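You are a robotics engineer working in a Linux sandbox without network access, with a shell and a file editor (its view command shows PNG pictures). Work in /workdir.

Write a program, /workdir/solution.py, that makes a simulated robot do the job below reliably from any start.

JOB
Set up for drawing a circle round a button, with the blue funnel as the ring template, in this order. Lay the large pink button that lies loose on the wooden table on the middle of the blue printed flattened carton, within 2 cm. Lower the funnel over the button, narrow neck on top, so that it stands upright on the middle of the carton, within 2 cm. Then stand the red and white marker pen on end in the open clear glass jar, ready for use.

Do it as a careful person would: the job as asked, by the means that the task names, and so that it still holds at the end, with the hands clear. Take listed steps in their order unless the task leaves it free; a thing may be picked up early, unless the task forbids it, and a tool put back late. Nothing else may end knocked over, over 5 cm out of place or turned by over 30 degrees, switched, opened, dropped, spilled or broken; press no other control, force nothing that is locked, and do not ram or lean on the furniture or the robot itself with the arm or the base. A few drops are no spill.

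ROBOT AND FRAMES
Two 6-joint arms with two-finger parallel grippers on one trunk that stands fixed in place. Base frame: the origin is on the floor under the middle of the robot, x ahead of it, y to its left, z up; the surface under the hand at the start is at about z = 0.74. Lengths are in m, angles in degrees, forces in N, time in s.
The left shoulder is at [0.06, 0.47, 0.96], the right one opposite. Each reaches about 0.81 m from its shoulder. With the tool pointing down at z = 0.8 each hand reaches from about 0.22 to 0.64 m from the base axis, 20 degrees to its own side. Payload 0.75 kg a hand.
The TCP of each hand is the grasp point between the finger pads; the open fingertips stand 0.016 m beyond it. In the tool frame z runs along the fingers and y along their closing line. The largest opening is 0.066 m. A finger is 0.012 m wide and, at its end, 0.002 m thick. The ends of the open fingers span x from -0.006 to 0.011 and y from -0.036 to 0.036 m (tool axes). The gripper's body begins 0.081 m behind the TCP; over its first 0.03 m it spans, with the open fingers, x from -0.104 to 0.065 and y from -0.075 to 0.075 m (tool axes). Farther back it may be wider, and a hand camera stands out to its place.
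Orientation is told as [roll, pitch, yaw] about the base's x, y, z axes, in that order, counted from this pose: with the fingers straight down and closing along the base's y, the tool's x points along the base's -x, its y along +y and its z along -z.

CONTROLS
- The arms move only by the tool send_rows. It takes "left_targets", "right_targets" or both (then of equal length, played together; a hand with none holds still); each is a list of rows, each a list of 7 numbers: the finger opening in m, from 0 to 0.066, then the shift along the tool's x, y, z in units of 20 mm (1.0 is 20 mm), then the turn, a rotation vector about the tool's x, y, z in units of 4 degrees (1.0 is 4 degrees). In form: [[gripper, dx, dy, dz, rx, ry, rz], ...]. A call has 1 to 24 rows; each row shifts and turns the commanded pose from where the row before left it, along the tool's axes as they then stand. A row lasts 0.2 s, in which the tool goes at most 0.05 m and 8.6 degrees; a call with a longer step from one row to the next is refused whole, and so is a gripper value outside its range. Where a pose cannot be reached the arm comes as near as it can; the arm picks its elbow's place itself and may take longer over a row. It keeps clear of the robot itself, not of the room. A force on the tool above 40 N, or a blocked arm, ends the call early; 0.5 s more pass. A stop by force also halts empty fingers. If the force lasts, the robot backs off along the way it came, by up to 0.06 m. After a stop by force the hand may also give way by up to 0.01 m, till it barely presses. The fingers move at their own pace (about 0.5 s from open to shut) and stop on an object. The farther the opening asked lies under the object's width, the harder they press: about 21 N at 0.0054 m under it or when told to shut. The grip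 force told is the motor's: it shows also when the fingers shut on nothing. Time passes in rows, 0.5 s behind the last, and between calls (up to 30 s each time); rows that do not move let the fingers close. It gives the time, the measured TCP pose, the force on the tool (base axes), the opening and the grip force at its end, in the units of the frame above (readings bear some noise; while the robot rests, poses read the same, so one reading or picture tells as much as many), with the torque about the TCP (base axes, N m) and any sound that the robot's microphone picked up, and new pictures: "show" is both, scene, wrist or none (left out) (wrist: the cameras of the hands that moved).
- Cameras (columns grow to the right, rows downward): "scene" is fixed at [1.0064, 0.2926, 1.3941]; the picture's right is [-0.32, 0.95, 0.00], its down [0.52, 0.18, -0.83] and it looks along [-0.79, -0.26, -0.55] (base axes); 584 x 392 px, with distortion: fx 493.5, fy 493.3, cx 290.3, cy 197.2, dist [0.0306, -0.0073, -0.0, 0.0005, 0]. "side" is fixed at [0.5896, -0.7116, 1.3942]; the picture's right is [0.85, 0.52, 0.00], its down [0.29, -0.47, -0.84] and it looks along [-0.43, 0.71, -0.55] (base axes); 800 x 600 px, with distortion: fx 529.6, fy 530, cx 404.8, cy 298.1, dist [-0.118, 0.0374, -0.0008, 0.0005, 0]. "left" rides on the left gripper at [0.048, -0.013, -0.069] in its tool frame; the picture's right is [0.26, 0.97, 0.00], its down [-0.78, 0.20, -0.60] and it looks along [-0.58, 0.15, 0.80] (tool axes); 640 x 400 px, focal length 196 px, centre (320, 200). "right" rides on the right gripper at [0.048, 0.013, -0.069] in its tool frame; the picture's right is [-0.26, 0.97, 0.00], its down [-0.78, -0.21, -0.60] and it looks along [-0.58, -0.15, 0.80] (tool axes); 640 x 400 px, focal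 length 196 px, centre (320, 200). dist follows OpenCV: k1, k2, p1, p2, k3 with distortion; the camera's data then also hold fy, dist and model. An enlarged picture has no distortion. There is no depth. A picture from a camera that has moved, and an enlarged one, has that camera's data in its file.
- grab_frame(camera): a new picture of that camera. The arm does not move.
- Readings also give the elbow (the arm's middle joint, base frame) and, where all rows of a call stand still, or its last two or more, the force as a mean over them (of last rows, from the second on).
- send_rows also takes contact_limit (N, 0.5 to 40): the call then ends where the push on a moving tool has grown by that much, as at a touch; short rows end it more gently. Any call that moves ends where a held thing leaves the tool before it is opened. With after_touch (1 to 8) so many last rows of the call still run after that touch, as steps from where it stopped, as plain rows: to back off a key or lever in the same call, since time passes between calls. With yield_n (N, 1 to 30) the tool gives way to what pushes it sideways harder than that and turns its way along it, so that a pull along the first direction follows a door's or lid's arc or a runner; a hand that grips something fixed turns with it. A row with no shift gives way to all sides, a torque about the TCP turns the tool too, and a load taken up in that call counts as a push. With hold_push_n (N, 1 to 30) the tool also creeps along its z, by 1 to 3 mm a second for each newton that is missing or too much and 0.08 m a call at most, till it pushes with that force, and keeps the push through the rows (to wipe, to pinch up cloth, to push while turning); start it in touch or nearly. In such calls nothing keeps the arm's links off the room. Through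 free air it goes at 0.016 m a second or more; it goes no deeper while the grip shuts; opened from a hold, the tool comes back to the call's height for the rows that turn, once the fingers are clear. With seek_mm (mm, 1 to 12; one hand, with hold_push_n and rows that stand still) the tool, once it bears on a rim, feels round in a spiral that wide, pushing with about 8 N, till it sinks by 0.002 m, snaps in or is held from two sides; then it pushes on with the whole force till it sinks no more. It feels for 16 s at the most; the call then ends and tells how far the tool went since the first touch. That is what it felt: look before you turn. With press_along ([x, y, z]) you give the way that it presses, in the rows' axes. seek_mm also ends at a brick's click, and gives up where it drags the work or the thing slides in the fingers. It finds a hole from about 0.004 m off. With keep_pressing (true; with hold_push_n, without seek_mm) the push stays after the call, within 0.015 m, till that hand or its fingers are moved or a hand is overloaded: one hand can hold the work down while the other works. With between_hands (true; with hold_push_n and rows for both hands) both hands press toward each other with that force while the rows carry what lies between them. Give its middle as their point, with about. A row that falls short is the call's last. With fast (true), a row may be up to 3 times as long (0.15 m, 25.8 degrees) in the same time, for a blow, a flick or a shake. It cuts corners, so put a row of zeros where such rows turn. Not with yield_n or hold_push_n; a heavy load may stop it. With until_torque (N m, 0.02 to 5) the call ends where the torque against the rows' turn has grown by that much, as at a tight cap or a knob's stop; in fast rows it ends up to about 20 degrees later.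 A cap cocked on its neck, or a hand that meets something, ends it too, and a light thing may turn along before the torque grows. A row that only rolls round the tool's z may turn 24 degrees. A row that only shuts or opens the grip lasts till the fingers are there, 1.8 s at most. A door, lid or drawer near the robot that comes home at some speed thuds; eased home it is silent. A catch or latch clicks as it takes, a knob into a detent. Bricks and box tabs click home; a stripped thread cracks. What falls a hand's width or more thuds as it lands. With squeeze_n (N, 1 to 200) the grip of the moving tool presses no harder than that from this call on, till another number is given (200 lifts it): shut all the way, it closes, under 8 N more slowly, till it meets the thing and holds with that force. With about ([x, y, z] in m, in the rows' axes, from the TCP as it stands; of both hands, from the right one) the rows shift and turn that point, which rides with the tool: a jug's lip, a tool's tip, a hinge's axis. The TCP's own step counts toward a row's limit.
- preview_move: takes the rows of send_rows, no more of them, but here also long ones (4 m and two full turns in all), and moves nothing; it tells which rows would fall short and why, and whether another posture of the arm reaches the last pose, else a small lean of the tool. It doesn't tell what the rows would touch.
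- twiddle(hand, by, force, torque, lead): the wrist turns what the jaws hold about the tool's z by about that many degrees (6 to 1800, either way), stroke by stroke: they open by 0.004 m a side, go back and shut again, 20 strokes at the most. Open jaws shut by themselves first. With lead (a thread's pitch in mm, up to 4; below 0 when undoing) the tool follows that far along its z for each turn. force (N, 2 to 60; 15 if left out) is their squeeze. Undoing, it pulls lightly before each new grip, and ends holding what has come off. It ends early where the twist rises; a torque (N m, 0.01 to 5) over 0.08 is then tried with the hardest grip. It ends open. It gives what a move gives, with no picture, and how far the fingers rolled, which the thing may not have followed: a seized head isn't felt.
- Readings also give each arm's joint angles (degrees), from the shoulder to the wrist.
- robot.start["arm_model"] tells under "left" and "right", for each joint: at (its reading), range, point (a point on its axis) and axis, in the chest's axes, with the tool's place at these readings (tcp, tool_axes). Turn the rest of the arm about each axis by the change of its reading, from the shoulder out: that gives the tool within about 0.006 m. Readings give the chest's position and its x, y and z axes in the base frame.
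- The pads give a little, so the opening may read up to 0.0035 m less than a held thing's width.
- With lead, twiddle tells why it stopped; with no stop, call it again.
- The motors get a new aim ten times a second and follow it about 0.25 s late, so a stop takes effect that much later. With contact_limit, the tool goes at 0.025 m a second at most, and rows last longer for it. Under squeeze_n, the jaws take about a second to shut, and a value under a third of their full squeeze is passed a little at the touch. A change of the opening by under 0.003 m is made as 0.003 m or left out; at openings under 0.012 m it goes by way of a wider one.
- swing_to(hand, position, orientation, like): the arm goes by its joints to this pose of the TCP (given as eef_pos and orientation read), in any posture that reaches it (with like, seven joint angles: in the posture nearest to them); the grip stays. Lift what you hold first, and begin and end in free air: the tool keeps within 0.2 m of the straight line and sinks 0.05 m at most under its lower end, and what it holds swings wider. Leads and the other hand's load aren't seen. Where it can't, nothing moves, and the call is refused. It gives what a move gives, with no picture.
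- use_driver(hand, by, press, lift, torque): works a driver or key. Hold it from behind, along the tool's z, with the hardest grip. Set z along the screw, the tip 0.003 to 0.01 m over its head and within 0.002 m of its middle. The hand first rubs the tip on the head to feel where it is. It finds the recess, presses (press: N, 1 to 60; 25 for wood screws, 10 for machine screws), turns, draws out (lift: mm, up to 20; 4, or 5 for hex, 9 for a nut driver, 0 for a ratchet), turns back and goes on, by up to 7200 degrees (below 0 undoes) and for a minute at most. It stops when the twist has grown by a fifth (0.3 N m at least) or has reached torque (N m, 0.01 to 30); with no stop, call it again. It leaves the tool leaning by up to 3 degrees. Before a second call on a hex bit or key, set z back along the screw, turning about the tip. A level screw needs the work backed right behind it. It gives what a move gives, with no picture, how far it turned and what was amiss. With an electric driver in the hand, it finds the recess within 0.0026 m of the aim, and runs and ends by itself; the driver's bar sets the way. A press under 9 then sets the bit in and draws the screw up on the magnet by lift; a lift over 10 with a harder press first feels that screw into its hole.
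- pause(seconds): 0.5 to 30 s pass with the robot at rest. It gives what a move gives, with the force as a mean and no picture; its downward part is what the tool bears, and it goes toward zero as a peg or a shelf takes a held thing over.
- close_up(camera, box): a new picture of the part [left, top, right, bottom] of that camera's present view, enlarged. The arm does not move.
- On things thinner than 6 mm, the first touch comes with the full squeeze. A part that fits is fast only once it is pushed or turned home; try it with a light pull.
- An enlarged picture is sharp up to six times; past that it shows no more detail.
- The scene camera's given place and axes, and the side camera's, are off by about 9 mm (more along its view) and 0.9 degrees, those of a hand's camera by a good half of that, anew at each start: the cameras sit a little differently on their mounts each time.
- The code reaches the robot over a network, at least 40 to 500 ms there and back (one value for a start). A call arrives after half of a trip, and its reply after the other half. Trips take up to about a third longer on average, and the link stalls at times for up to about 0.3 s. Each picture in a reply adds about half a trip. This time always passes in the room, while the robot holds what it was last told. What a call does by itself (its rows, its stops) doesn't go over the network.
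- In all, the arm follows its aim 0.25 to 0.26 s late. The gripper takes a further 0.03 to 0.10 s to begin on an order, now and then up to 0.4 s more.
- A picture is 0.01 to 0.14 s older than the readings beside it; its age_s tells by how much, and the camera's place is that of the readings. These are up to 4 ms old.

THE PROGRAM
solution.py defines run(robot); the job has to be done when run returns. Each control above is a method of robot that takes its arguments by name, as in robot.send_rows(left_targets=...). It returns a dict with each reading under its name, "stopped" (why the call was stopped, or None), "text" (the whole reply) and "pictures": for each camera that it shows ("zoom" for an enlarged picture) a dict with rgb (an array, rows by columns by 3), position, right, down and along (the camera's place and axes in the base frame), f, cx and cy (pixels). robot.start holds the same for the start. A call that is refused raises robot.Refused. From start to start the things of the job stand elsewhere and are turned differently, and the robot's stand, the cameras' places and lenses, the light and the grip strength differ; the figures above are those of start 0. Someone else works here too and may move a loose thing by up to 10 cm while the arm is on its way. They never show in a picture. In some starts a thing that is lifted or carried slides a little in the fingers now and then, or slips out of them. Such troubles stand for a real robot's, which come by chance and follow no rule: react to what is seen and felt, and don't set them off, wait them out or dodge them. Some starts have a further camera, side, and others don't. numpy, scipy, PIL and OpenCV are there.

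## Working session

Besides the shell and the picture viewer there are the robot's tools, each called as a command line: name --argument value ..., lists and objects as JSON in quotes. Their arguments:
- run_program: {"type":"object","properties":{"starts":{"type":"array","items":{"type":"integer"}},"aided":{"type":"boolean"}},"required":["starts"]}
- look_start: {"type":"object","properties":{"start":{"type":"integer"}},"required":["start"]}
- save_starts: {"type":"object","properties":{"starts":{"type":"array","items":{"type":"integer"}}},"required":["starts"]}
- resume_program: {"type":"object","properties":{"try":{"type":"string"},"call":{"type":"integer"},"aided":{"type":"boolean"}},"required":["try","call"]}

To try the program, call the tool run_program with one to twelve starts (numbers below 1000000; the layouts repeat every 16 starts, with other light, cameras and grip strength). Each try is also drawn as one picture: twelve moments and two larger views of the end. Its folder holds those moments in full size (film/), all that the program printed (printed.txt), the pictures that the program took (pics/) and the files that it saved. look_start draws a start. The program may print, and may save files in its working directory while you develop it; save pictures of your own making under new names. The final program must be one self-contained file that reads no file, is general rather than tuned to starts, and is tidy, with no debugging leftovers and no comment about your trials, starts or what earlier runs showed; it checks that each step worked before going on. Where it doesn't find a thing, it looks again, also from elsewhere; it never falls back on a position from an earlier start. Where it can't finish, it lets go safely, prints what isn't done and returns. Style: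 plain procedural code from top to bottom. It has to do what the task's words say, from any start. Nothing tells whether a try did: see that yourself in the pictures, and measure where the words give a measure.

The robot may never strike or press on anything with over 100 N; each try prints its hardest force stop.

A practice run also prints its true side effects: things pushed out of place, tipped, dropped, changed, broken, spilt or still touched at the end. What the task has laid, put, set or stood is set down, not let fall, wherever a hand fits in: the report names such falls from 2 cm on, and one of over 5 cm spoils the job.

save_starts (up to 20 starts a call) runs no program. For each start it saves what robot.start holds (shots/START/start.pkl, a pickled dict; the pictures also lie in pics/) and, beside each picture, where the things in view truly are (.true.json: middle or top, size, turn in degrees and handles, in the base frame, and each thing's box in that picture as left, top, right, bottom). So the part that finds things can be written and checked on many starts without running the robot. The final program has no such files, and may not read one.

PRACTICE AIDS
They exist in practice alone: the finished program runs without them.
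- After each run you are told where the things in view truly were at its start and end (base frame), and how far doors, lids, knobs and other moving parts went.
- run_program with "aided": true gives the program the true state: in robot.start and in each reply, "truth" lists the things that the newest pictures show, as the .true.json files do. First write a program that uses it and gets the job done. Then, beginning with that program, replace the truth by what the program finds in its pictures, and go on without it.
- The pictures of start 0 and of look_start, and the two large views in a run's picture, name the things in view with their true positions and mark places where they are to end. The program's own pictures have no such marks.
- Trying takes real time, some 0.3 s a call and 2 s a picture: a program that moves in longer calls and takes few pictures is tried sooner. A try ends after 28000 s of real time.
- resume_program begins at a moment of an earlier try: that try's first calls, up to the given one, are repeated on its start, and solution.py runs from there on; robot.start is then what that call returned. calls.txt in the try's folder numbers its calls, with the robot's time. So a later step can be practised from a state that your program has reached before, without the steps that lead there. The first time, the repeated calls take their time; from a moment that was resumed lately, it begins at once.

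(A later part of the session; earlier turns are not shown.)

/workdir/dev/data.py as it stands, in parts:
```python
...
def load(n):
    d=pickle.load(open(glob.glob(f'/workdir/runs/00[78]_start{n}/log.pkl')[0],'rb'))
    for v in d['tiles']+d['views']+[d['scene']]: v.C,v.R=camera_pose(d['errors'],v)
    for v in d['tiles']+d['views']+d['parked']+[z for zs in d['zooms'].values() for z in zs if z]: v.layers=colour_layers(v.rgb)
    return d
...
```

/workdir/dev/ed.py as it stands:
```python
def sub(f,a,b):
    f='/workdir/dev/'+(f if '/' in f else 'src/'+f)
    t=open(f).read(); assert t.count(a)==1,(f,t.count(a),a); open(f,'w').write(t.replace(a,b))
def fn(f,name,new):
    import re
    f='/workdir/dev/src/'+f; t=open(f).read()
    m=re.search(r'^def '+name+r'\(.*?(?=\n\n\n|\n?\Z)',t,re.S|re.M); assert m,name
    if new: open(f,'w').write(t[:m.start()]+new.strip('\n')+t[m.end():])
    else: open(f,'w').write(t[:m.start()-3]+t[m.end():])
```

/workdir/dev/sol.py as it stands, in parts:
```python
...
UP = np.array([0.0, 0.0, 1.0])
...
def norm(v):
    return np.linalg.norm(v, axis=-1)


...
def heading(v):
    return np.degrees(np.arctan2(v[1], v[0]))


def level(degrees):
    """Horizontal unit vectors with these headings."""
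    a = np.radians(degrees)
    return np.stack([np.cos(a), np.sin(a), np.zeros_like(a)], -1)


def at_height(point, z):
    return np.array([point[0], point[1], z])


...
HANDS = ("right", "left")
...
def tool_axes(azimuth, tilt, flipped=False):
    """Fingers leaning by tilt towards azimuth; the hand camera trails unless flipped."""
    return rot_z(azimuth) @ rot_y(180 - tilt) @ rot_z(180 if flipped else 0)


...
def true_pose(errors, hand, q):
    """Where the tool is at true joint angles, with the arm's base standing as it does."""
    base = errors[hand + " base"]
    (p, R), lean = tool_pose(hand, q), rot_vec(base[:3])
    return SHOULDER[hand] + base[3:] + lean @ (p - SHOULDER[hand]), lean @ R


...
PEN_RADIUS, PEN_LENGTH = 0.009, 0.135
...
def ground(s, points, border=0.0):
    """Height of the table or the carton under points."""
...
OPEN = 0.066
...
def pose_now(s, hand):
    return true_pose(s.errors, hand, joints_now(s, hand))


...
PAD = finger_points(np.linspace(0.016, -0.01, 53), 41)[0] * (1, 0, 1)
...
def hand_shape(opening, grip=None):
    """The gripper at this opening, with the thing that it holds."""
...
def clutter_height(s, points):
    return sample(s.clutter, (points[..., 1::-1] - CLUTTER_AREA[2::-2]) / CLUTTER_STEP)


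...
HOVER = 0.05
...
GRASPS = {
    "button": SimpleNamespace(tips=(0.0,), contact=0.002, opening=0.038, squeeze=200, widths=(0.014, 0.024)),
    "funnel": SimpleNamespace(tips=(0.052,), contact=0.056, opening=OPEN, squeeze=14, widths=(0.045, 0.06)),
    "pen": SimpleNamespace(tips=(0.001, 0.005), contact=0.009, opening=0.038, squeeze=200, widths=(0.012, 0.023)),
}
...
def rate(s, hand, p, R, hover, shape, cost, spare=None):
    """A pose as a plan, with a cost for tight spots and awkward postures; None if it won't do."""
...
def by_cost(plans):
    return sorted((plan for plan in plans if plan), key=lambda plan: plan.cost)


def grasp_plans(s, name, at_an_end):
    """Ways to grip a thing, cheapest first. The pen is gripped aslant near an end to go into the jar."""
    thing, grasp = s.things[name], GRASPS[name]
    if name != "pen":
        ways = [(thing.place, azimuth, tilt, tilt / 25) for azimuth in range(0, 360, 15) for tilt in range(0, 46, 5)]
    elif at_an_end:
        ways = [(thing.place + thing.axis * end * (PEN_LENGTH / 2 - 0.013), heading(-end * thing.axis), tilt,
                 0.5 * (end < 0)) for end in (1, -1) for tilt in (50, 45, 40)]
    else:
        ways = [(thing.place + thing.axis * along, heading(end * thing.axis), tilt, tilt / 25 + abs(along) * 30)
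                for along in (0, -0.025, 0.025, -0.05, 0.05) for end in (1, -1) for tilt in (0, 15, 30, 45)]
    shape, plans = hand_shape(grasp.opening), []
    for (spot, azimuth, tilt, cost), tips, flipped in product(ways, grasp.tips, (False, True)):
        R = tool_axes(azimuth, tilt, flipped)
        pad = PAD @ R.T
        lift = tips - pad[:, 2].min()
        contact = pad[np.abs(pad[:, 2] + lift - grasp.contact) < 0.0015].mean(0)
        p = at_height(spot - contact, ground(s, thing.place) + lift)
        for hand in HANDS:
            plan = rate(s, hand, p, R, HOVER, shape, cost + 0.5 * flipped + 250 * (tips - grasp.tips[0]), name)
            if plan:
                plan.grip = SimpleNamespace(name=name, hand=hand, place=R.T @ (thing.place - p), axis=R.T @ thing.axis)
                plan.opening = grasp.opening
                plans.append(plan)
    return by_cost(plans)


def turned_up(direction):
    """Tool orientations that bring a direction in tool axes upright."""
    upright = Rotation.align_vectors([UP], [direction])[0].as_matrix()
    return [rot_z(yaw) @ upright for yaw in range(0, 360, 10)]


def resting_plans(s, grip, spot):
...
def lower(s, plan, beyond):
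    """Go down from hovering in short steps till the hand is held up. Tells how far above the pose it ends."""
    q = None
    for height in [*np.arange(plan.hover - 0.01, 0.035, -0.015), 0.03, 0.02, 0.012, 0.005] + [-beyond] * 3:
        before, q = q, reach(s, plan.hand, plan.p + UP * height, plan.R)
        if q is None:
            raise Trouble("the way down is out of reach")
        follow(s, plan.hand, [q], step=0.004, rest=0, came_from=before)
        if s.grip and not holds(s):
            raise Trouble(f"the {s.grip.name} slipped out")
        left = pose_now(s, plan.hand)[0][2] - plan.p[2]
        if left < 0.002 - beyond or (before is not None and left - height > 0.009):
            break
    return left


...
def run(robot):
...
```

View /workdir/dev/t.png

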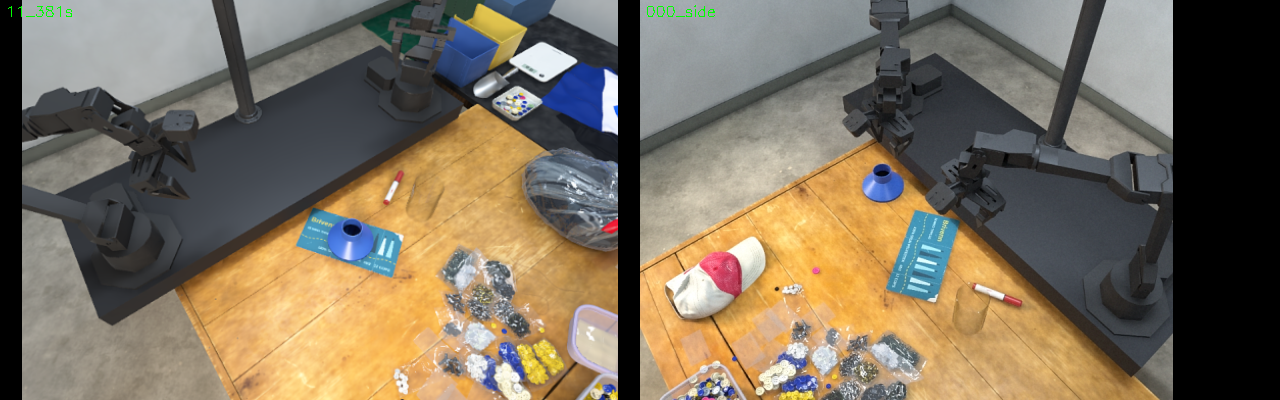

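```bash
cd /workdir/dev; python3 - <<'E'
from ed import *
fn('50_plan.py','grasp_plans','''
def grasp_plans(s, name, at_an_end):
    """Ways to grip a thing, cheapest first.

    To go into the jar the pen is gripped aslant at an end. To be moved aside it may also be gripped
    elsewhere, and from beside its axis with wider fingers where the hand lacks room.
    """
    thing, grasp = s.things[name], GRASPS[name]
    if name != "pen":
        ways = [(0, 0, azimuth, tilt, tilt / 25) for azimuth in range(0, 360, 15) for tilt in range(0, 46, 5)]
    elif at_an_end:
        ways = [(end * (PEN_LENGTH / 2 - 0.013), 0, heading(-end * thing.axis), tilt, 0.5 * (end < 0))
                for end in (1, -1) for tilt in (50, 45, 40)]
    else:
        ways = [(along, aside, heading(end * thing.axis), tilt, tilt / 25 + 30 * abs(along) + 80 * abs(aside))
                for along in (0, -0.025, 0.025, -0.05, 0.05) for aside in (0, -0.01, 0.01, -0.018, 0.018)
                for end in (1, -1) for tilt in (0, 15, 30, 45)]
    plans = []
    for (along, aside, azimuth, tilt, cost), tips, flipped in product(ways, grasp.tips, (False, True)):
        R, opening = tool_axes(azimuth, tilt, flipped), min(grasp.opening + 2 * abs(aside), OPEN)
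        pad = PAD @ R.T
        lift = tips - pad[:, 2].min()
        contact = pad[np.abs(pad[:, 2] + lift - grasp.contact) < 0.0015].mean(0)
        p = at_height(thing.place + along * thing.axis - contact, ground(s, thing.place) + lift)
        cost += 0.5 * flipped + 250 * (tips - grasp.tips[0])
        for hand in HANDS:
            plan = rate(s, hand, p + aside * R[:, 1], R, HOVER, hand_shape(opening), cost, name)
            if plan:
                plan.grip = SimpleNamespace(name=name, hand=hand, place=R.T @ (thing.place - p), axis=R.T @ thing.axis)
                plan.opening = opening
                plans.append(plan)
    return by_cost(plans)
''')
sub('55_act.py','*np.arange(plan.hover - 0.01, 0.035, -0.015)','*np.arange(plan.hover - 0.01, 0.035, -0.015)[:4]')
E
python3 build.py
cat > sim.py <<'E'
"""kinematic dry run of the job logic with perfect perception"""
from data import *
import sol,copy,sys,time
F=pickle.load(open('fakes.pkl','rb'))
RAD={'button':.012,'funnel':.066,'jar':.041}
def outline(name,t):
    if name=='pen': return t.place+np.outer(np.linspace(-.067,.067,12),t.axis),.01
    if name=='carton': return np.array([t.place+a*t.axis+b*np.cross(UP,t.axis) for a in np.linspace(-.13,.13,14) for b in np.linspace(-.06,.06,7)]),.01
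    return t.place[None],RAD[name]
def shuffle(s,name,rng,edge):
    t=s.things[name]; p0=t.place.copy()
    for _ in range(200):
        t.place=p0+level(rng.uniform(0,360))*rng.uniform(.04,.1); a,r=outline(name,t)
        if a[:,0].min()-r<edge or sol.clutter_height(s,a).max()>0: continue
        if all(norm((a[:,None]-outline(k,o)[0])[...,:2]).min()>r+outline(k,o)[1]+.005 for k,o in s.things.items() if k!=name): return
    t.place=p0
def dry(n,moved=None,seed=0,verbose=False):
    s=copy.deepcopy(F[n]); rng=np.random.default_rng(seed)
    edge=min(outline(k,t)[0][:,0].min()-outline(k,t)[1] for k,t in s.things.items())
    if moved: shuffle(s,moved,rng,edge)
    s.pen_in_jar=False; s.opening={h:OPEN for h in HANDS}; s.lead={}; W=SimpleNamespace(things=copy.deepcopy(s.things),injar=False); log=[]
    start=copy.deepcopy(s.things)
    def follow(s,h,path,**k):
        if s.grip and s.grip.hand==h:
            for q in path:
                p,R=sol.true_pose(s.errors,h,q); c=p+R@s.grip.place
                st=log[-1]; st['top']=max(st['top'],c[2]-.74); st['x']=min(st['x'],c[0]); st['n']+=1
        s.reply[h+'_joint angles']=np.insert(path[-1],2,0)
    def set_fingers(s,h,o,**k):
        s.opening[h]=o
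        if o==0: log.append(dict(name=cur[0],hand=h,top=0,x=9,n=0))
        elif s.grip:
            p,R=sol.pose_now(s,h); t=SimpleNamespace(place=p+R@s.grip.place,axis=R@s.grip.axis)
            if s.grip.name=='pen' and abs(t.axis[2])>.9: W.injar=True; W.things.pop('pen'); log[-1]['cap']=t.axis[2]>0
            else: W.things[s.grip.name]=t
    def notice(s,v,name,area):
        if name not in W.things: return False
        s.things[name]=copy.deepcopy(W.things[name]); return True
    def held(s,v):
        p,R=sol.pose_now(s,s.grip.hand); return SimpleNamespace(place=p+R@s.grip.place,axis=R@s.grip.axis)
    cur=[None]; msgs=[]
    def nxt(s): cur[0]=NEXT(s); return cur[0]
    sol.follow=follow; sol.set_fingers=set_fingers; sol.notice=notice; sol.look=lambda *a:[]; sol.holds=lambda s:True; sol.find_held_pen=held
    sol.pen_stands_in_jar=lambda s,v:W.injar; sol.new_state=lambda r:s; sol.next_thing=nxt; sol.search=lambda s,n:notice(s,0,n,0); sol.print=msgs.append; sol.MOST_ROUNDS=8
    s.robot=SimpleNamespace(Refused=KeyboardInterrupt)
    t0=time.time(); sol.run(s.robot)
    ok=msgs==['Done.']
    return ok,'%2d %-6s %3d %s %.0fs '%(n%16,moved or '',seed,'ok  ' if ok else 'FAIL',time.time()-t0)+' '.join('%s%s(top %.0f x %.0f n %d)%s'%(l['name'][0],l['hand'][0].upper(),l['top']*100,l['x']*100,l['n'],{True:'cap',False:'plug',None:''}[l.get('cap')]) for l in log)+('' if ok else ' edge %.2f '%edge+str(list(dict.fromkeys(msgs)))+' '+' '.join('%s %.3f %.3f'%(k,*t.place[:2]) for k,t in start.items())+' hd %.0f'%heading(start['pen'].axis))
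NEXT=sol.next_thing
if __name__=='__main__':
    from multiprocessing import Pool
    jobs=[(n,None,0) for n in range(16,32)] if len(sys.argv)<2 else [(n,m,k*100+n) for k in range(int(sys.argv[2])) for m in sys.argv[1].split(',') for n in range(16,32)]
    with Pool(2) as P:
        R=P.starmap(dry,jobs,1)
    for ok,t in R:
        if len(sys.argv)<2 or not ok or t.count('top')>4: print(t)
    print(sum(ok for ok,t in R),'of',len(R))
E
OMP_NUM_THREADS=1 python3 sim.py
```

```text
 0          0 ok   10s bR(top 6 x 42 n 19) fR(top 16 x 26 n 51) pL(top 26 x 26 n 64)cap
 1          0 FAIL 7s bR(top 6 x 33 n 23) fR(top 7 x 27 n 37) edge 0.18 ['Trying again: no arm can reach the place', 'Not done: the pen is not in the jar.'] carton 0.328 0.013 button 0.597 -0.131 funnel 0.268 -0.261 pen 0.266 0.236 jar 0.372 0.241 hd 116
 2          0 ok   6s bR(top 6 x 39 n 21) fR(top 7 x 32 n 42) pL(top 32 x 34 n 55)cap
 3          0 ok   7s bR(top 6 x 54 n 19) fR(top 6 x 53 n 34) pL(top 9 x 48 n 36) pL(top 35 x 47 n 72)cap
 4          0 ok   8s bR(top 6 x 34 n 19) fR(top 6 x 29 n 49) pL(top 9 x 30 n 34) pL(top 29 x 38 n 65)cap
 5          0 ok   5s bR(top 8 x 36 n 25) fR(top 6 x 36 n 30) pL(top 35 x 34 n 60)plug
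 6          0 ok   5s bR(top 6 x 31 n 26) fR(top 6 x 31 n 31) pL(top 29 x 34 n 56)plug
 7          0 ok   7s bR(top 6 x 40 n 20) fR(top 6 x 40 n 36) pL(top 6 x 31 n 17) pL(top 38 x 38 n 65)plug
 8          0 ok   7s bR(top 6 x 36 n 20) fR(top 6 x 29 n 39) pL(top 6 x 31 n 17) pL(top 32 x 38 n 61)plug
 9          0 ok   6s bR(top 6 x 40 n 21) fR(top 6 x 40 n 29) pL(top 27 x 36 n 55)cap
10          0 ok   11s bR(top 6 x 33 n 23) fR(top 6 x 33 n 38) pL(top 9 x 27 n 59) pL(top 27 x 38 n 74)plug
11          0 ok   4s bR(top 6 x 37 n 20) fR(top 6 x 37 n 34) pL(top 38 x 38 n 69)plug
12          0 ok   6s bR(top 6 x 32 n 24) fR(top 6 x 32 n 34) pL(top 32 x 37 n 53)plug
13          0 ok   7s bR(top 6 x 36 n 21) fR(top 6 x 36 n 30) pL(top 9 x 35 n 38) pL(top 29 x 38 n 59)cap
14          0 ok   10s bR(top 6 x 46 n 20) fR(top 6 x 46 n 34) pL(top 17 x 30 n 49) pL(top 32 x 38 n 52)cap
15          0 ok   8s bR(top 6 x 39 n 21) fR(top 6 x 34 n 35) pL(top 29 x 40 n 62)cap
15 of 16
```

```bash
cd /workdir; wc -l dev/src/*.py; ls runs | tail -20
```

```text
  114 dev/src/10_base.py
  246 dev/src/20_camera.py
  167 dev/src/30_find.py
   58 dev/src/40_motion.py
  120 dev/src/45_clear.py
  134 dev/src/50_plan.py
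  156 dev/src/55_act.py
  167 dev/src/60_job.py
 1162 total
008_start29
008_start30
008_start31
009_start32
009_start33
009_start34
010_start17
010_start18
010_start22
010_start25
011_start32
011_start34
012_start0
012_start16
013_start33
013_start35
013_start36
013_start39
013_start40
013_start42
```

```bash
cd /workdir; cat dev/src/10_base.py dev/src/20_camera.py
```

```text
"""Lay the button on the carton, lower the funnel over it and stand the pen in the jar.

The wood grain of the table serves as a calibration target: matching it between the
scene camera and the hand cameras gives the errors of the cameras and of the joint
readings. Things are then found by fitting their known shapes to fresh pictures.
Lengths are in metres and angles in degrees.
"""
from contextlib import suppress
from itertools import product
from types import SimpleNamespace

import cv2
import numpy as np
from scipy.spatial.transform import Rotation

TABLE = 0.74
UP = np.array([0.0, 0.0, 1.0])
WORK_AREA = (0.15, 0.78, -0.52, 0.60)  # x from, x to, y from, y to


class Trouble(Exception):
    """A step did not go as planned."""


# ---------------------------------------------------------------- geometry


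def rot_y(degrees):
    c, s = np.cos(np.radians(degrees)), np.sin(np.radians(degrees))
    return np.array([[c, 0, s], [0, 1, 0], [-s, 0, c]])


def rot_z(degrees):
    c, s = np.cos(np.radians(degrees)), np.sin(np.radians(degrees))
    return np.array([[c, -s, 0], [s, c, 0], [0, 0, 1]])


def rot_vec(degrees):
    return cv2.Rodrigues(np.radians(np.asarray(degrees, float)))[0]


def turn_of(R):
    return Rotation.from_matrix(R).as_rotvec(degrees=True)


def norm(v):
    return np.linalg.norm(v, axis=-1)


def unit(v):
    return v / np.maximum(norm(v), 1e-9)[..., None]


def heading(v):
    return np.degrees(np.arctan2(v[1], v[0]))


def level(degrees):
    """Horizontal unit vectors with these headings."""
    a = np.radians(degrees)
    return np.stack([np.cos(a), np.sin(a), np.zeros_like(a)], -1)


def at_height(point, z):
    return np.array([point[0], point[1], z])


# ---------------------------------------------------------------- arm kinematics

HANDS = ("right", "left")
MIRROR = {"right": 1, "left": -1}
SHOULDER = {"right": np.array([0.06, -0.47, 0.96]), "left": np.array([0.06, 0.47, 0.96])}
UPPER_ARM = np.array([0.06, 0.0, 0.3])
FOREARM = 0.3
WRIST_TO_TCP = 0.1997
JOINT_MIN = np.array([-100, -80, 24, -160, 16, -168])
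JOINT_MAX = np.array([100, 68, 160, 160, 120, 168])


def arm_frames(hand, q):
    """Elbow, wrist, TCP and tool axes for six joint angles."""
    m = MIRROR[hand]
    base = rot_z(m * q[0])
    elbow = SHOULDER[hand] + base @ rot_y(q[1]) @ UPPER_ARM
    forearm = base @ rot_y(q[1] + q[2])
    wrist = elbow + FOREARM * forearm[:, 2]
    R = forearm @ rot_z(m * q[3]) @ rot_y(q[4]) @ rot_z(m * q[5])
    return elbow, wrist, wrist + WRIST_TO_TCP * R[:, 2], R


def tool_pose(hand, q):
    return arm_frames(hand, q)[2:]


def joints_for(hand, p, R):
    """Joint angles of the elbow-up posture for a tool pose, or None if it is out of reach."""
    m = MIRROR[hand]
    w = p - WRIST_TO_TCP * R[:, 2] - SHOULDER[hand]
    upper, span, out = norm(UPPER_ARM), norm(w), np.hypot(w[0], w[1])
    cosine = (upper ** 2 + span ** 2 - FOREARM ** 2) / (2 * upper * span)
    if abs(cosine) > 1:
        return None
    lean = np.arctan2(out, w[2]) - np.arccos(cosine)
    forearm = np.degrees(np.arctan2(out - upper * np.sin(lean), w[2] - upper * np.cos(lean)))
    shoulder = np.degrees(lean - np.arctan2(UPPER_ARM[0], UPPER_ARM[2]))
    M = (rot_z(heading(w)) @ rot_y(forearm)).T @ R
    q = np.array([m * heading(w), shoulder, forearm - shoulder, m * heading(M[:, 2]),
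                  np.degrees(np.arccos(np.clip(M[2, 2], -1, 1))), m * heading((-M[2, 0], M[2, 1]))])
    return q if np.all(q >= JOINT_MIN) and np.all(q <= JOINT_MAX) else None


def tool_axes(azimuth, tilt, flipped=False):
    """Fingers leaning by tilt towards azimuth; the hand camera trails unless flipped."""
    return rot_z(azimuth) @ rot_y(180 - tilt) @ rot_z(180 if flipped else 0)


# ---------------------------------------------------------------- cameras


def read_joints(reply, hand):
    return np.delete(np.array(reply[hand + "_joint angles"], float), 2)


def new_view(s, camera, picture):
    """A picture with its camera's data, placed as the calibration tells."""
    axes = np.array([picture["right"], picture["down"], picture["along"]], float).T
    view = SimpleNamespace(
        camera=camera, rgb=picture["rgb"], layers=colour_layers(picture["rgb"]),
        f=picture["f"], centre=np.array([picture["cx"], picture["cy"]]),
        told_C=np.array(picture["position"], float), told_R=Rotation.from_matrix(axes).as_matrix(),
        joints=read_joints(s.reply, camera) if camera in HANDS else None)
    view.C, view.R = camera_pose(s.errors, view)
    return view


def true_pose(errors, hand, q):
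    """Where the tool is at true joint angles, with the arm's base standing as it does."""
    base = errors[hand + " base"]
    (p, R), lean = tool_pose(hand, q), rot_vec(base[:3])
    return SHOULDER[hand] + base[3:] + lean @ (p - SHOULDER[hand]), lean @ R


def camera_pose(errors, view):
    """True place and axes of a view's camera, given the errors of mounts and readings."""
    mount = errors[view.camera + " mount"]
    C, R = view.told_C + view.told_R @ mount[3:], view.told_R @ rot_vec(mount[:3])
    if view.camera not in HANDS:
        return C, R
    told_p, told_R = tool_pose(view.camera, view.joints)
    true_p, true_R = true_pose(errors, view.camera, view.joints + errors[view.camera + " joints"])
    change = true_R @ told_R.T
    return true_p + change @ (C - told_p), change @ R


def project(view, points):
    local = (points - view.C) @ view.R
    return local[..., :2] / np.maximum(local[..., 2:], 1e-3) * view.f + view.centre


def camera_rays(view, pixels):
    flat = (np.asarray(pixels, float) - view.centre) / view.f
    return np.concatenate([flat, np.ones_like(flat[..., :1])], -1)


def meet_plane(C, rays, z):
    return C + rays * ((z - C[2]) / np.minimum(rays[..., 2], -1e-6))[..., None]


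def sample(image, pixels):
    """Image values at an array of pixel positions; zero outside the picture."""
    flat = np.clip(pixels, -9, 9999).astype(np.float32).reshape(-1, 2)
    count = len(flat)
    flat = np.pad(flat, ((0, -count % 1024), (0, 0))).reshape(-1, 1024, 2)
    values = cv2.remap(image, flat, None, cv2.INTER_LINEAR)
    return values.reshape(-1, *image.shape[2:])[:count].reshape(*pixels.shape[:-1], *image.shape[2:])


def grid(area, step, z):
    x, y = np.meshgrid(np.arange(area[0], area[1], step), np.arange(area[2], area[3], step), indexing="ij")
    return np.stack([x, y, np.full_like(x, z)], -1)


def blur(image, sigma):
    return cv2.GaussianBlur(image.astype(np.float32), (0, 0), sigma)


def grab(s, hand):
    return new_view(s, hand, s.robot.grab_frame(camera=hand)["pictures"][hand])


def enlarge(s, camera, box):
    reply = s.robot.close_up(camera=camera, box=[int(round(edge)) for edge in box])
    return new_view(s, camera, reply["pictures"]["zoom"])


def look_at(s, camera, point, radius):
    """An enlarged picture of a ball round a point, or None if the camera faces elsewhere."""
    view = new_view(s, camera, s.robot.start["pictures"][camera])
    if camera in HANDS:
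        p, R = pose_now(s, camera)
        view.C, view.R = p + R @ s.mounts[camera][0], R @ s.mounts[camera][1]
    size = np.array(view.rgb.shape[1::-1])
    depth, middle = (point - view.C) @ view.R[:, 2], project(view, point)
    if depth < 0.02 or np.any(middle < 0) or np.any(middle > size):
        return None
    half = np.clip(view.f * radius * norm(point - view.C) / depth ** 2 / size[1], 1 / 12, 1 / 2) * size
    middle = np.clip(middle, half, size - half)
    return enlarge(s, camera, [*(middle - half), *(middle + half)])


def colour_layers(rgb):
    """How far each pixel has the colours of the table and of the things, and how dark it is."""
    smooth = cv2.GaussianBlur(rgb, (0, 0), 0.6)
    hue, saturation, value = cv2.cvtColor(smooth, cv2.COLOR_RGB2HSV).transpose(2, 0, 1)
    masks = {
        "wood": (hue >= 8) & (hue <= 27) & (saturation > 50) & (value > 65),
        "teal": (hue >= 80) & (hue <= 104) & (saturation > 55) & (value > 45),
        "blue": (hue >= 106) & (hue <= 125) & (saturation > 85) & (value > 45),
        "pink": (hue >= 150) & (hue <= 177) & (saturation > 55) & (value > 90),
        "red": ((hue >= 172) | (hue <= 6)) & (saturation > 100) & (value > 55),
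        "white": (saturation < 60) & (value > 115),
    }
    layers = {colour: blur(mask, 0.8) for colour, mask in masks.items()}
    layers["shade"] = -np.log(smooth[..., :2].sum(-1, dtype=np.float32) + 20)
    return layers


# ---------------------------------------------------------------- calibration on the wood grain

MAP_STEP = 0.0015
MAP_POINTS = grid(WORK_AREA, MAP_STEP, TABLE)
# Mounts and bases err by a turn and a shift, the joints' readings by an offset each.
ERROR_SPREADS = {"scene mount": np.array([0.6] * 3 + [0.008] * 3)} | {
    f"{hand} {part}": np.array(spread) for hand in HANDS for part, spread in (
        ("mount", [0.4] * 3 + [0.005] * 3),
        ("base", [0.4] * 3 + [0.007, 0.005, 0.003]),
        ("joints", [1.5, 0.5, 0.7, 3.5, 2.5, 1.5]))}


def grain_from_above(view):
    """The fine pattern of the bare wood in a view, laid on the map, and where it is valid."""
    wood = (view.layers["wood"] > 0.5).astype(np.uint8)
    kernel = np.ones((5, 5), np.uint8)
    wood = cv2.erode(cv2.morphologyEx(wood, cv2.MORPH_CLOSE, kernel), kernel, borderValue=0)
    tone, wood = sample(np.dstack([view.layers["shade"], wood]), project(view, MAP_POINTS)).transpose(2, 0, 1)
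    valid = (wood > 0.99).astype(np.float32)
    fine, coarse = (blur(tone * valid, sigma) / (blur(valid, sigma) + 1e-6) for sigma in (1, 5))
    return np.tanh((fine - coarse) / 0.04) * valid, valid


def make_map(s, tiles):
    total = weight = 0
    for tile in tiles:
        grain, valid = grain_from_above(tile)
        inside = cv2.distanceTransform(valid.astype(np.uint8), cv2.DIST_L2, 3)
        total, weight = total + grain * inside, weight + inside
    s.map = SimpleNamespace(grain=total / (weight + 1e-6), valid=weight > 0, C=tiles[0].C, R=tiles[0].R)


def match_grain(s, view, search, stride, half=17):
    """Rays of the view, in its camera's axes, and the map points that show the same wood."""
    grain, valid = grain_from_above(view)
    usable = s.map.valid & (cv2.blur(valid, (2 * half + 1,) * 2) > 0.8)
    usable &= norm(MAP_POINTS - view.C) < 2.2 * (view.C[2] - TABLE)
    padded, grain = np.pad(s.map.grain, half + search), np.pad(grain, half)
    seen, mapped = [], []
    for i, j in np.argwhere(usable[::stride, ::stride]) * stride:
        size = 2 * half + 1
        fit = cv2.matchTemplate(padded[i:i + size + 2 * search, j:j + size + 2 * search],
                                grain[i:i + size, j:j + size], cv2.TM_CCOEFF_NORMED)
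        a, b = np.unravel_index(fit.argmax(), fit.shape)
        if fit[a, b] > 0.4 and 0 < min(a, b) and max(a, b) < 2 * search:
            before, after = fit[[a - 1, a], [b, b - 1]], fit[[a + 1, a], [b, b + 1]]
            shift = np.array([a, b]) - search + (after - before) / (4 * fit[a, b] - 2 * (after + before) + 1e-6)
            seen.append(MAP_POINTS[i, j])
            mapped.append(MAP_POINTS[i, j] + np.append(shift * MAP_STEP, 0))
    return (np.reshape(seen, (-1, 3)) - view.C) @ view.R, np.reshape(mapped, (-1, 3))


def jacobian(misfit, x):
    base = misfit(x)
    return base, np.stack([(misfit(x + 1e-3 * step) - base) / 1e-3 for step in np.eye(len(x))], -1)


def gauss_newton(miss, slope, x, weight):
    """One step towards less miss in weighted points; x counts in units of its own spread."""
    A = (slope * weight[:, None, None]).reshape(-1, len(x))
    return x - np.linalg.solve(A.T @ A + np.eye(len(x)), A.T @ (miss * weight[:, None]).ravel() + x)


def robust_fit(misfit, x, tolerances):
    for tolerance in tolerances:
        miss, slope = jacobian(misfit, x)
        x = gauss_newton(miss, slope, x, 1 / (1 + (norm(miss) / tolerance) ** 2 / 2) / tolerance)
    return x


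def register(s, view, play):
    """Move a hand camera's view, by about play degrees, till it agrees with the map. Tells the matches."""
    random = np.random.default_rng(0)
    trial = SimpleNamespace(**vars(view))
    for search, stride, tolerance in ((int(5 + 12 * play), 16, 0.003), (8, 12, 0.0015), (4, 12, 0.001)):
        rays, points = match_grain(s, trial, search, stride)
        if len(rays) < 15:
            return None

        def pose(x):
            return trial.C + 0.005 * play * x[3:], rot_vec(play * x[:3]) @ trial.R

        def misfit(x):
            C, R = pose(x)
            return (meet_plane(C, rays @ R.T, TABLE) - points)[:, :2]

        x = np.zeros(6)
        miss, slope = jacobian(misfit, x)
        picks = [random.choice(len(rays), 3, replace=False) for _ in range(200)]
        guesses = [gauss_newton(miss[k], slope[k], x, np.full(3, 1 / tolerance)) for k in picks]
        x = max(guesses, key=lambda guess: np.sum(norm(miss + slope @ guess) < 2 * tolerance))
        x = robust_fit(misfit, x, [tolerance] * 5)
        good = np.flatnonzero(norm(misfit(x)) < 2 * tolerance)
        trial.C, trial.R = pose(x)
    if len(good) < max(25, len(rays) / 2):
        return None
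    view.C, view.R = trial.C, trial.R
    good = random.permutation(good)[:40]
    return view, rays[good], (points[good] - s.map.C) @ s.map.R


def adjust_errors(s, matches):
    """Find the errors that best explain the matches. Tells the misfit that remains."""
    spreads = np.concatenate(list(ERROR_SPREADS.values()))
    cuts = np.cumsum([len(spread) for spread in ERROR_SPREADS.values()])[:-1]

    def errors_of(x):
        return dict(zip(ERROR_SPREADS, np.split(x * spreads, cuts)))

    def misfit(x):
        errors = errors_of(x)
        scene_C, scene_R = camera_pose(errors, s.scene)
        parts = []
        for view, rays, scene_rays in matches:
            C, R = camera_pose(errors, view)
            parts.append(meet_plane(C, rays @ R.T, TABLE) - meet_plane(scene_C, scene_rays @ scene_R.T, TABLE))
        return np.concatenate(parts)[:, :2]

    x = robust_fit(misfit, np.zeros(len(spreads)), (0.02, 0.005, 0.002, 0.002))
    s.errors, s.calibrated = errors_of(x), errors_of(x)
    return np.median(norm(misfit(x)))


def anchor(s, hand):
    """A hand camera's view. Where it shows enough wood, the arm's place is corrected to agree with it."""
    base = s.errors[hand + " base"] = s.calibrated[hand + " base"]
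    view = grab(s, hand)
    C, R = view.C, view.R
    if register(s, view, 0.5):
        change = view.R @ R.T
        shoulder = view.C + change @ (SHOULDER[hand] + base[3:] - C)
        s.errors[hand + " base"] = np.append(turn_of(change @ rot_vec(base[:3])), shoulder - SHOULDER[hand])
    return view
```

```bash
cd /workdir; cat dev/src/30_find.py
```

```text
# ---------------------------------------------------------------- finding the things
# A thing's outline is a list of (colour, points, outward normals). Its coordinates run along
# the thing's axis, across the line of sight, and towards the camera (upwards for the carton).


def arc(colour, along, radius, start=-180, end=165, count=24, outward=1):
    angles = np.radians(np.linspace(start, end, count))
    normals = np.stack([np.zeros(count), np.sin(angles), np.cos(angles)], -1)
    return colour, normals * radius + (along, 0, 0), normals * outward


def line(colour, start, end, normal, count):
    return colour, np.linspace(start, end, count), np.tile(unit(np.array(normal, float)), (count, 1))


def flanks(colour, start, end, radius, count):
    return [line(colour, (start, side * radius, 0), (end, side * radius, 0), (0, side, 0), count) for side in (-1, 1)]


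def band(colour, along, direction):
    return line(colour, (along, -0.004, 0.008), (along, 0.004, 0.008), (direction, 0, 0), 3)


BUTTON_RADIUS, BUTTON_HEIGHT = 0.0105, 0.004
CARTON_LENGTH, CARTON_WIDTH, CARTON_HEIGHT = 0.279, 0.138, 0.004
FUNNEL_RADIUS, NECK_RADIUS, FUNNEL_HEIGHT = 0.065, 0.028, 0.075
PEN_RADIUS, PEN_LENGTH = 0.009, 0.135
JAR_RADIUS, JAR_HEIGHT, JAR_FLOOR = 0.04, 0.131, 0.004

THINGS = {
    "carton": SimpleNamespace(
        height=CARTON_HEIGHT, lying=True, step=0.014, tint="teal", sure=0.42,
        outline=flanks("teal", -0.125, 0.125, CARTON_WIDTH / 2, 12)
        + [line("teal", (end * CARTON_LENGTH / 2, -0.058, 0), (end * CARTON_LENGTH / 2, 0.058, 0), (end, 0, 0), 10)
           for end in (-1, 1)]),
    "button": SimpleNamespace(
        height=0, lying=False, step=0.004, tint="pink", sure=0.7,
        outline=[arc("pink", BUTTON_HEIGHT / 2, BUTTON_RADIUS)]),
    "funnel": SimpleNamespace(
        height=0, lying=False, step=0.008, tint="blue", sure=0.42,
        outline=[arc("blue", 0.0, FUNNEL_RADIUS, -75, 75, 12), arc("blue", 0.005, FUNNEL_RADIUS, 85, 125, 4),
                 arc("blue", 0.005, FUNNEL_RADIUS, -125, -85, 4), arc("blue", FUNNEL_HEIGHT, NECK_RADIUS, 90, 270, 10)]),
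    "pen": SimpleNamespace(
        height=PEN_RADIUS, lying=True, step=0.007, tint="red", sure=0.55,
        outline=flanks("red", 0.026, 0.06, PEN_RADIUS, 5) + flanks("white", -0.052, 0.013, PEN_RADIUS, 6)
        + [band("red", 0.021, -1), band("white", 0.019, 1), band("white", -0.059, -1), band("red", -0.059, 1)]),
    "jar": SimpleNamespace(
        height=0, lying=False, step=0.005, tint="wood", sure=0.42,
        outline=flanks("shade", 0.012, 0.122, 0.0395, 10)
        + [arc("shade", 0.003, 0.041, -70, 70, 10), arc("shade", JAR_HEIGHT, 0.0355, -55, 55, 6, outward=-1)]),
}


def outline_fit(view, name, places, axes, gap):
    """For each pose, how clearly the colours change within gap of the thing's outline (up to 1)."""
    across = unit(np.cross(axes, UP if name == "carton" else view.C - places))
    frames = np.stack([axes, across, np.cross(across, axes)], -2)
    fits = []
    for colour, points, normals in THINGS[name].outline:
        pixels = [project(view, places[:, None] + (points + side * gap * normals) @ frames) for side in (-1, 1)]
        inner, outer = (sample(view.layers[colour], probe) for probe in pixels)
        if colour == "shade":
            on_wood = np.minimum(*(sample(view.layers["wood"], probe) for probe in pixels))
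            fits.append(np.tanh((inner - outer) / 0.15) * (on_wood > 0.9))
        else:
            fits.append(inner - outer)
    if name == "jar":
        fits[0] = fits[1] = np.minimum(fits[0], fits[1]) * 0.7 + (fits[0] + fits[1]) * 0.15
    return np.concatenate(fits, -1).mean(-1)


def best_fit(views, name, poses_of, guesses, step):
    """Refine the likeliest of some guesses (rows of lengths). Tells the pose and its fit in each view."""
    def total(rows, gap):
        return sum(outline_fit(view, name, *poses_of(rows), max(gap, 0.002)) for view in views)

    scores = np.concatenate([total(guesses[k:k + 5000], 0.7 * step) for k in range(0, len(guesses), 5000)])
    moves = np.array(list(np.ndindex(*[5] * guesses.shape[1]))) - 2
    results = []
    for _ in range(4):
        row = guesses[scores.argmax()]
        scores[norm(guesses - row) < 3 * step] = -np.inf
        for fine in step / 2 ** np.arange(1, 6):
            row = row + fine * moves[total(row + fine * moves, 1.5 * fine).argmax()]
        results.append(row)
    place, axis = poses_of(np.array(results)[[total(np.array(results), 0.003).argmax()]])
    fits = np.array([outline_fit(view, name, place, axis, 0.003)[0] for view in views])
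    return SimpleNamespace(place=place[0], axis=axis[0], fits=fits)


def ground(s, points, border=0.0):
    """Height of the table or the carton under points."""
    if "carton" not in s.things:
        return np.full(points.shape[:-1], TABLE)
    carton = s.things["carton"]
    offsets = points - carton.place
    inside = ((np.abs(offsets @ carton.axis) < CARTON_LENGTH / 2 + border)
              & (np.abs(offsets @ np.cross(UP, carton.axis)) < CARTON_WIDTH / 2 + border))
    return TABLE + CARTON_HEIGHT * inside


def square(middle, half):
    return middle[0] - half, middle[0] + half, middle[1] - half, middle[1] + half


def find_resting(s, views, name, area):
    """The best pose of a thing that rests on the table or the carton within an area, or None."""
    thing = THINGS[name]
    spots = grid(area, thing.step, TABLE + thing.height)
    tinted = np.max([sample(view.layers[thing.tint], project(view, spots)) for view in views], 0) > 0.5
    guesses = spots[cv2.dilate(tinted.astype(np.uint8), np.ones((13, 13), np.uint8)) > 0][:, :2]
    if len(guesses) == 0:
        return None
    lever = 0.13 if name == "carton" else 0.06
    if thing.lying:
        turns = np.arange(0, (1 if name == "carton" else 2) * np.pi * lever, thing.step)
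        guesses = np.column_stack([np.repeat(guesses, len(turns), 0), np.tile(turns, len(guesses))])

    def poses_of(rows):
        places = np.pad(rows[:, :2], ((0, 0), (0, 1)))
        places[:, 2] = thing.height + (TABLE if name == "carton" else ground(s, places))
        return places, level(np.degrees(rows[:, 2] / lever)) if thing.lying else np.tile(UP, (len(rows), 1))

    return best_fit(views, name, poses_of, guesses, thing.step)


def notice(s, views, name, area):
    """Note where a thing rests if the views show it clearly, or partly where it was last seen."""
    found, before = find_resting(s, views, name, area) if views else None, s.things.get(name)
    if found is None:
        return False
    unmoved = before is not None and norm(found.place - before.place) < 0.006
    if found.fits.max() < THINGS[name].sure * (0.5 if unmoved else 1):
        return False
    s.things[name] = found
    return True


def find_held_pen(s, views):
    """The pen's pose after it has slid or turned between the fingers, or None if it is not seen."""
    p, R = pose_now(s, s.grip.hand)

    def poses_of(rows):
        turns = Rotation.from_rotvec(np.outer(rows[:, 2] / 0.08, (0, 1, 0)))
        places = turns.apply(s.grip.place) + np.outer(rows[:, 0], (1, 0, 0)) + np.outer(rows[:, 1], (0, 0, 1))
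        return p + places @ R.T, turns.apply(s.grip.axis) @ R.T

    guesses = (np.array(list(np.ndindex(13, 13, 25))) - (6, 6, 12)) * 0.005
    found = best_fit(views, "pen", poses_of, guesses, 0.005)
    return found if found.fits.max() > 0.35 else None


def pen_stands_in_jar(s, views):
    """Whether two of the views agree that the pen stands on one of its ends in the jar."""
    floor = s.things["jar"].place + UP * JAR_FLOOR
    guesses = (np.array(list(np.ndindex(9, 9, 9, 9))) - 4) * 0.007
    for cap in (1, -1):
        def poses_of(rows):
            feet, tops = (np.pad(part, ((0, 0), (0, 1))) for part in (rows[:, :2], rows[:, 2:]))
            axes = unit(tops + UP * (JAR_HEIGHT - JAR_FLOOR) - feet)
            return floor + feet + axes * PEN_LENGTH / 2, axes * cap

        if np.sum(best_fit(views, "pen", poses_of, guesses, 0.007).fits > 0.28) >= 2:
            return True
    return False
```

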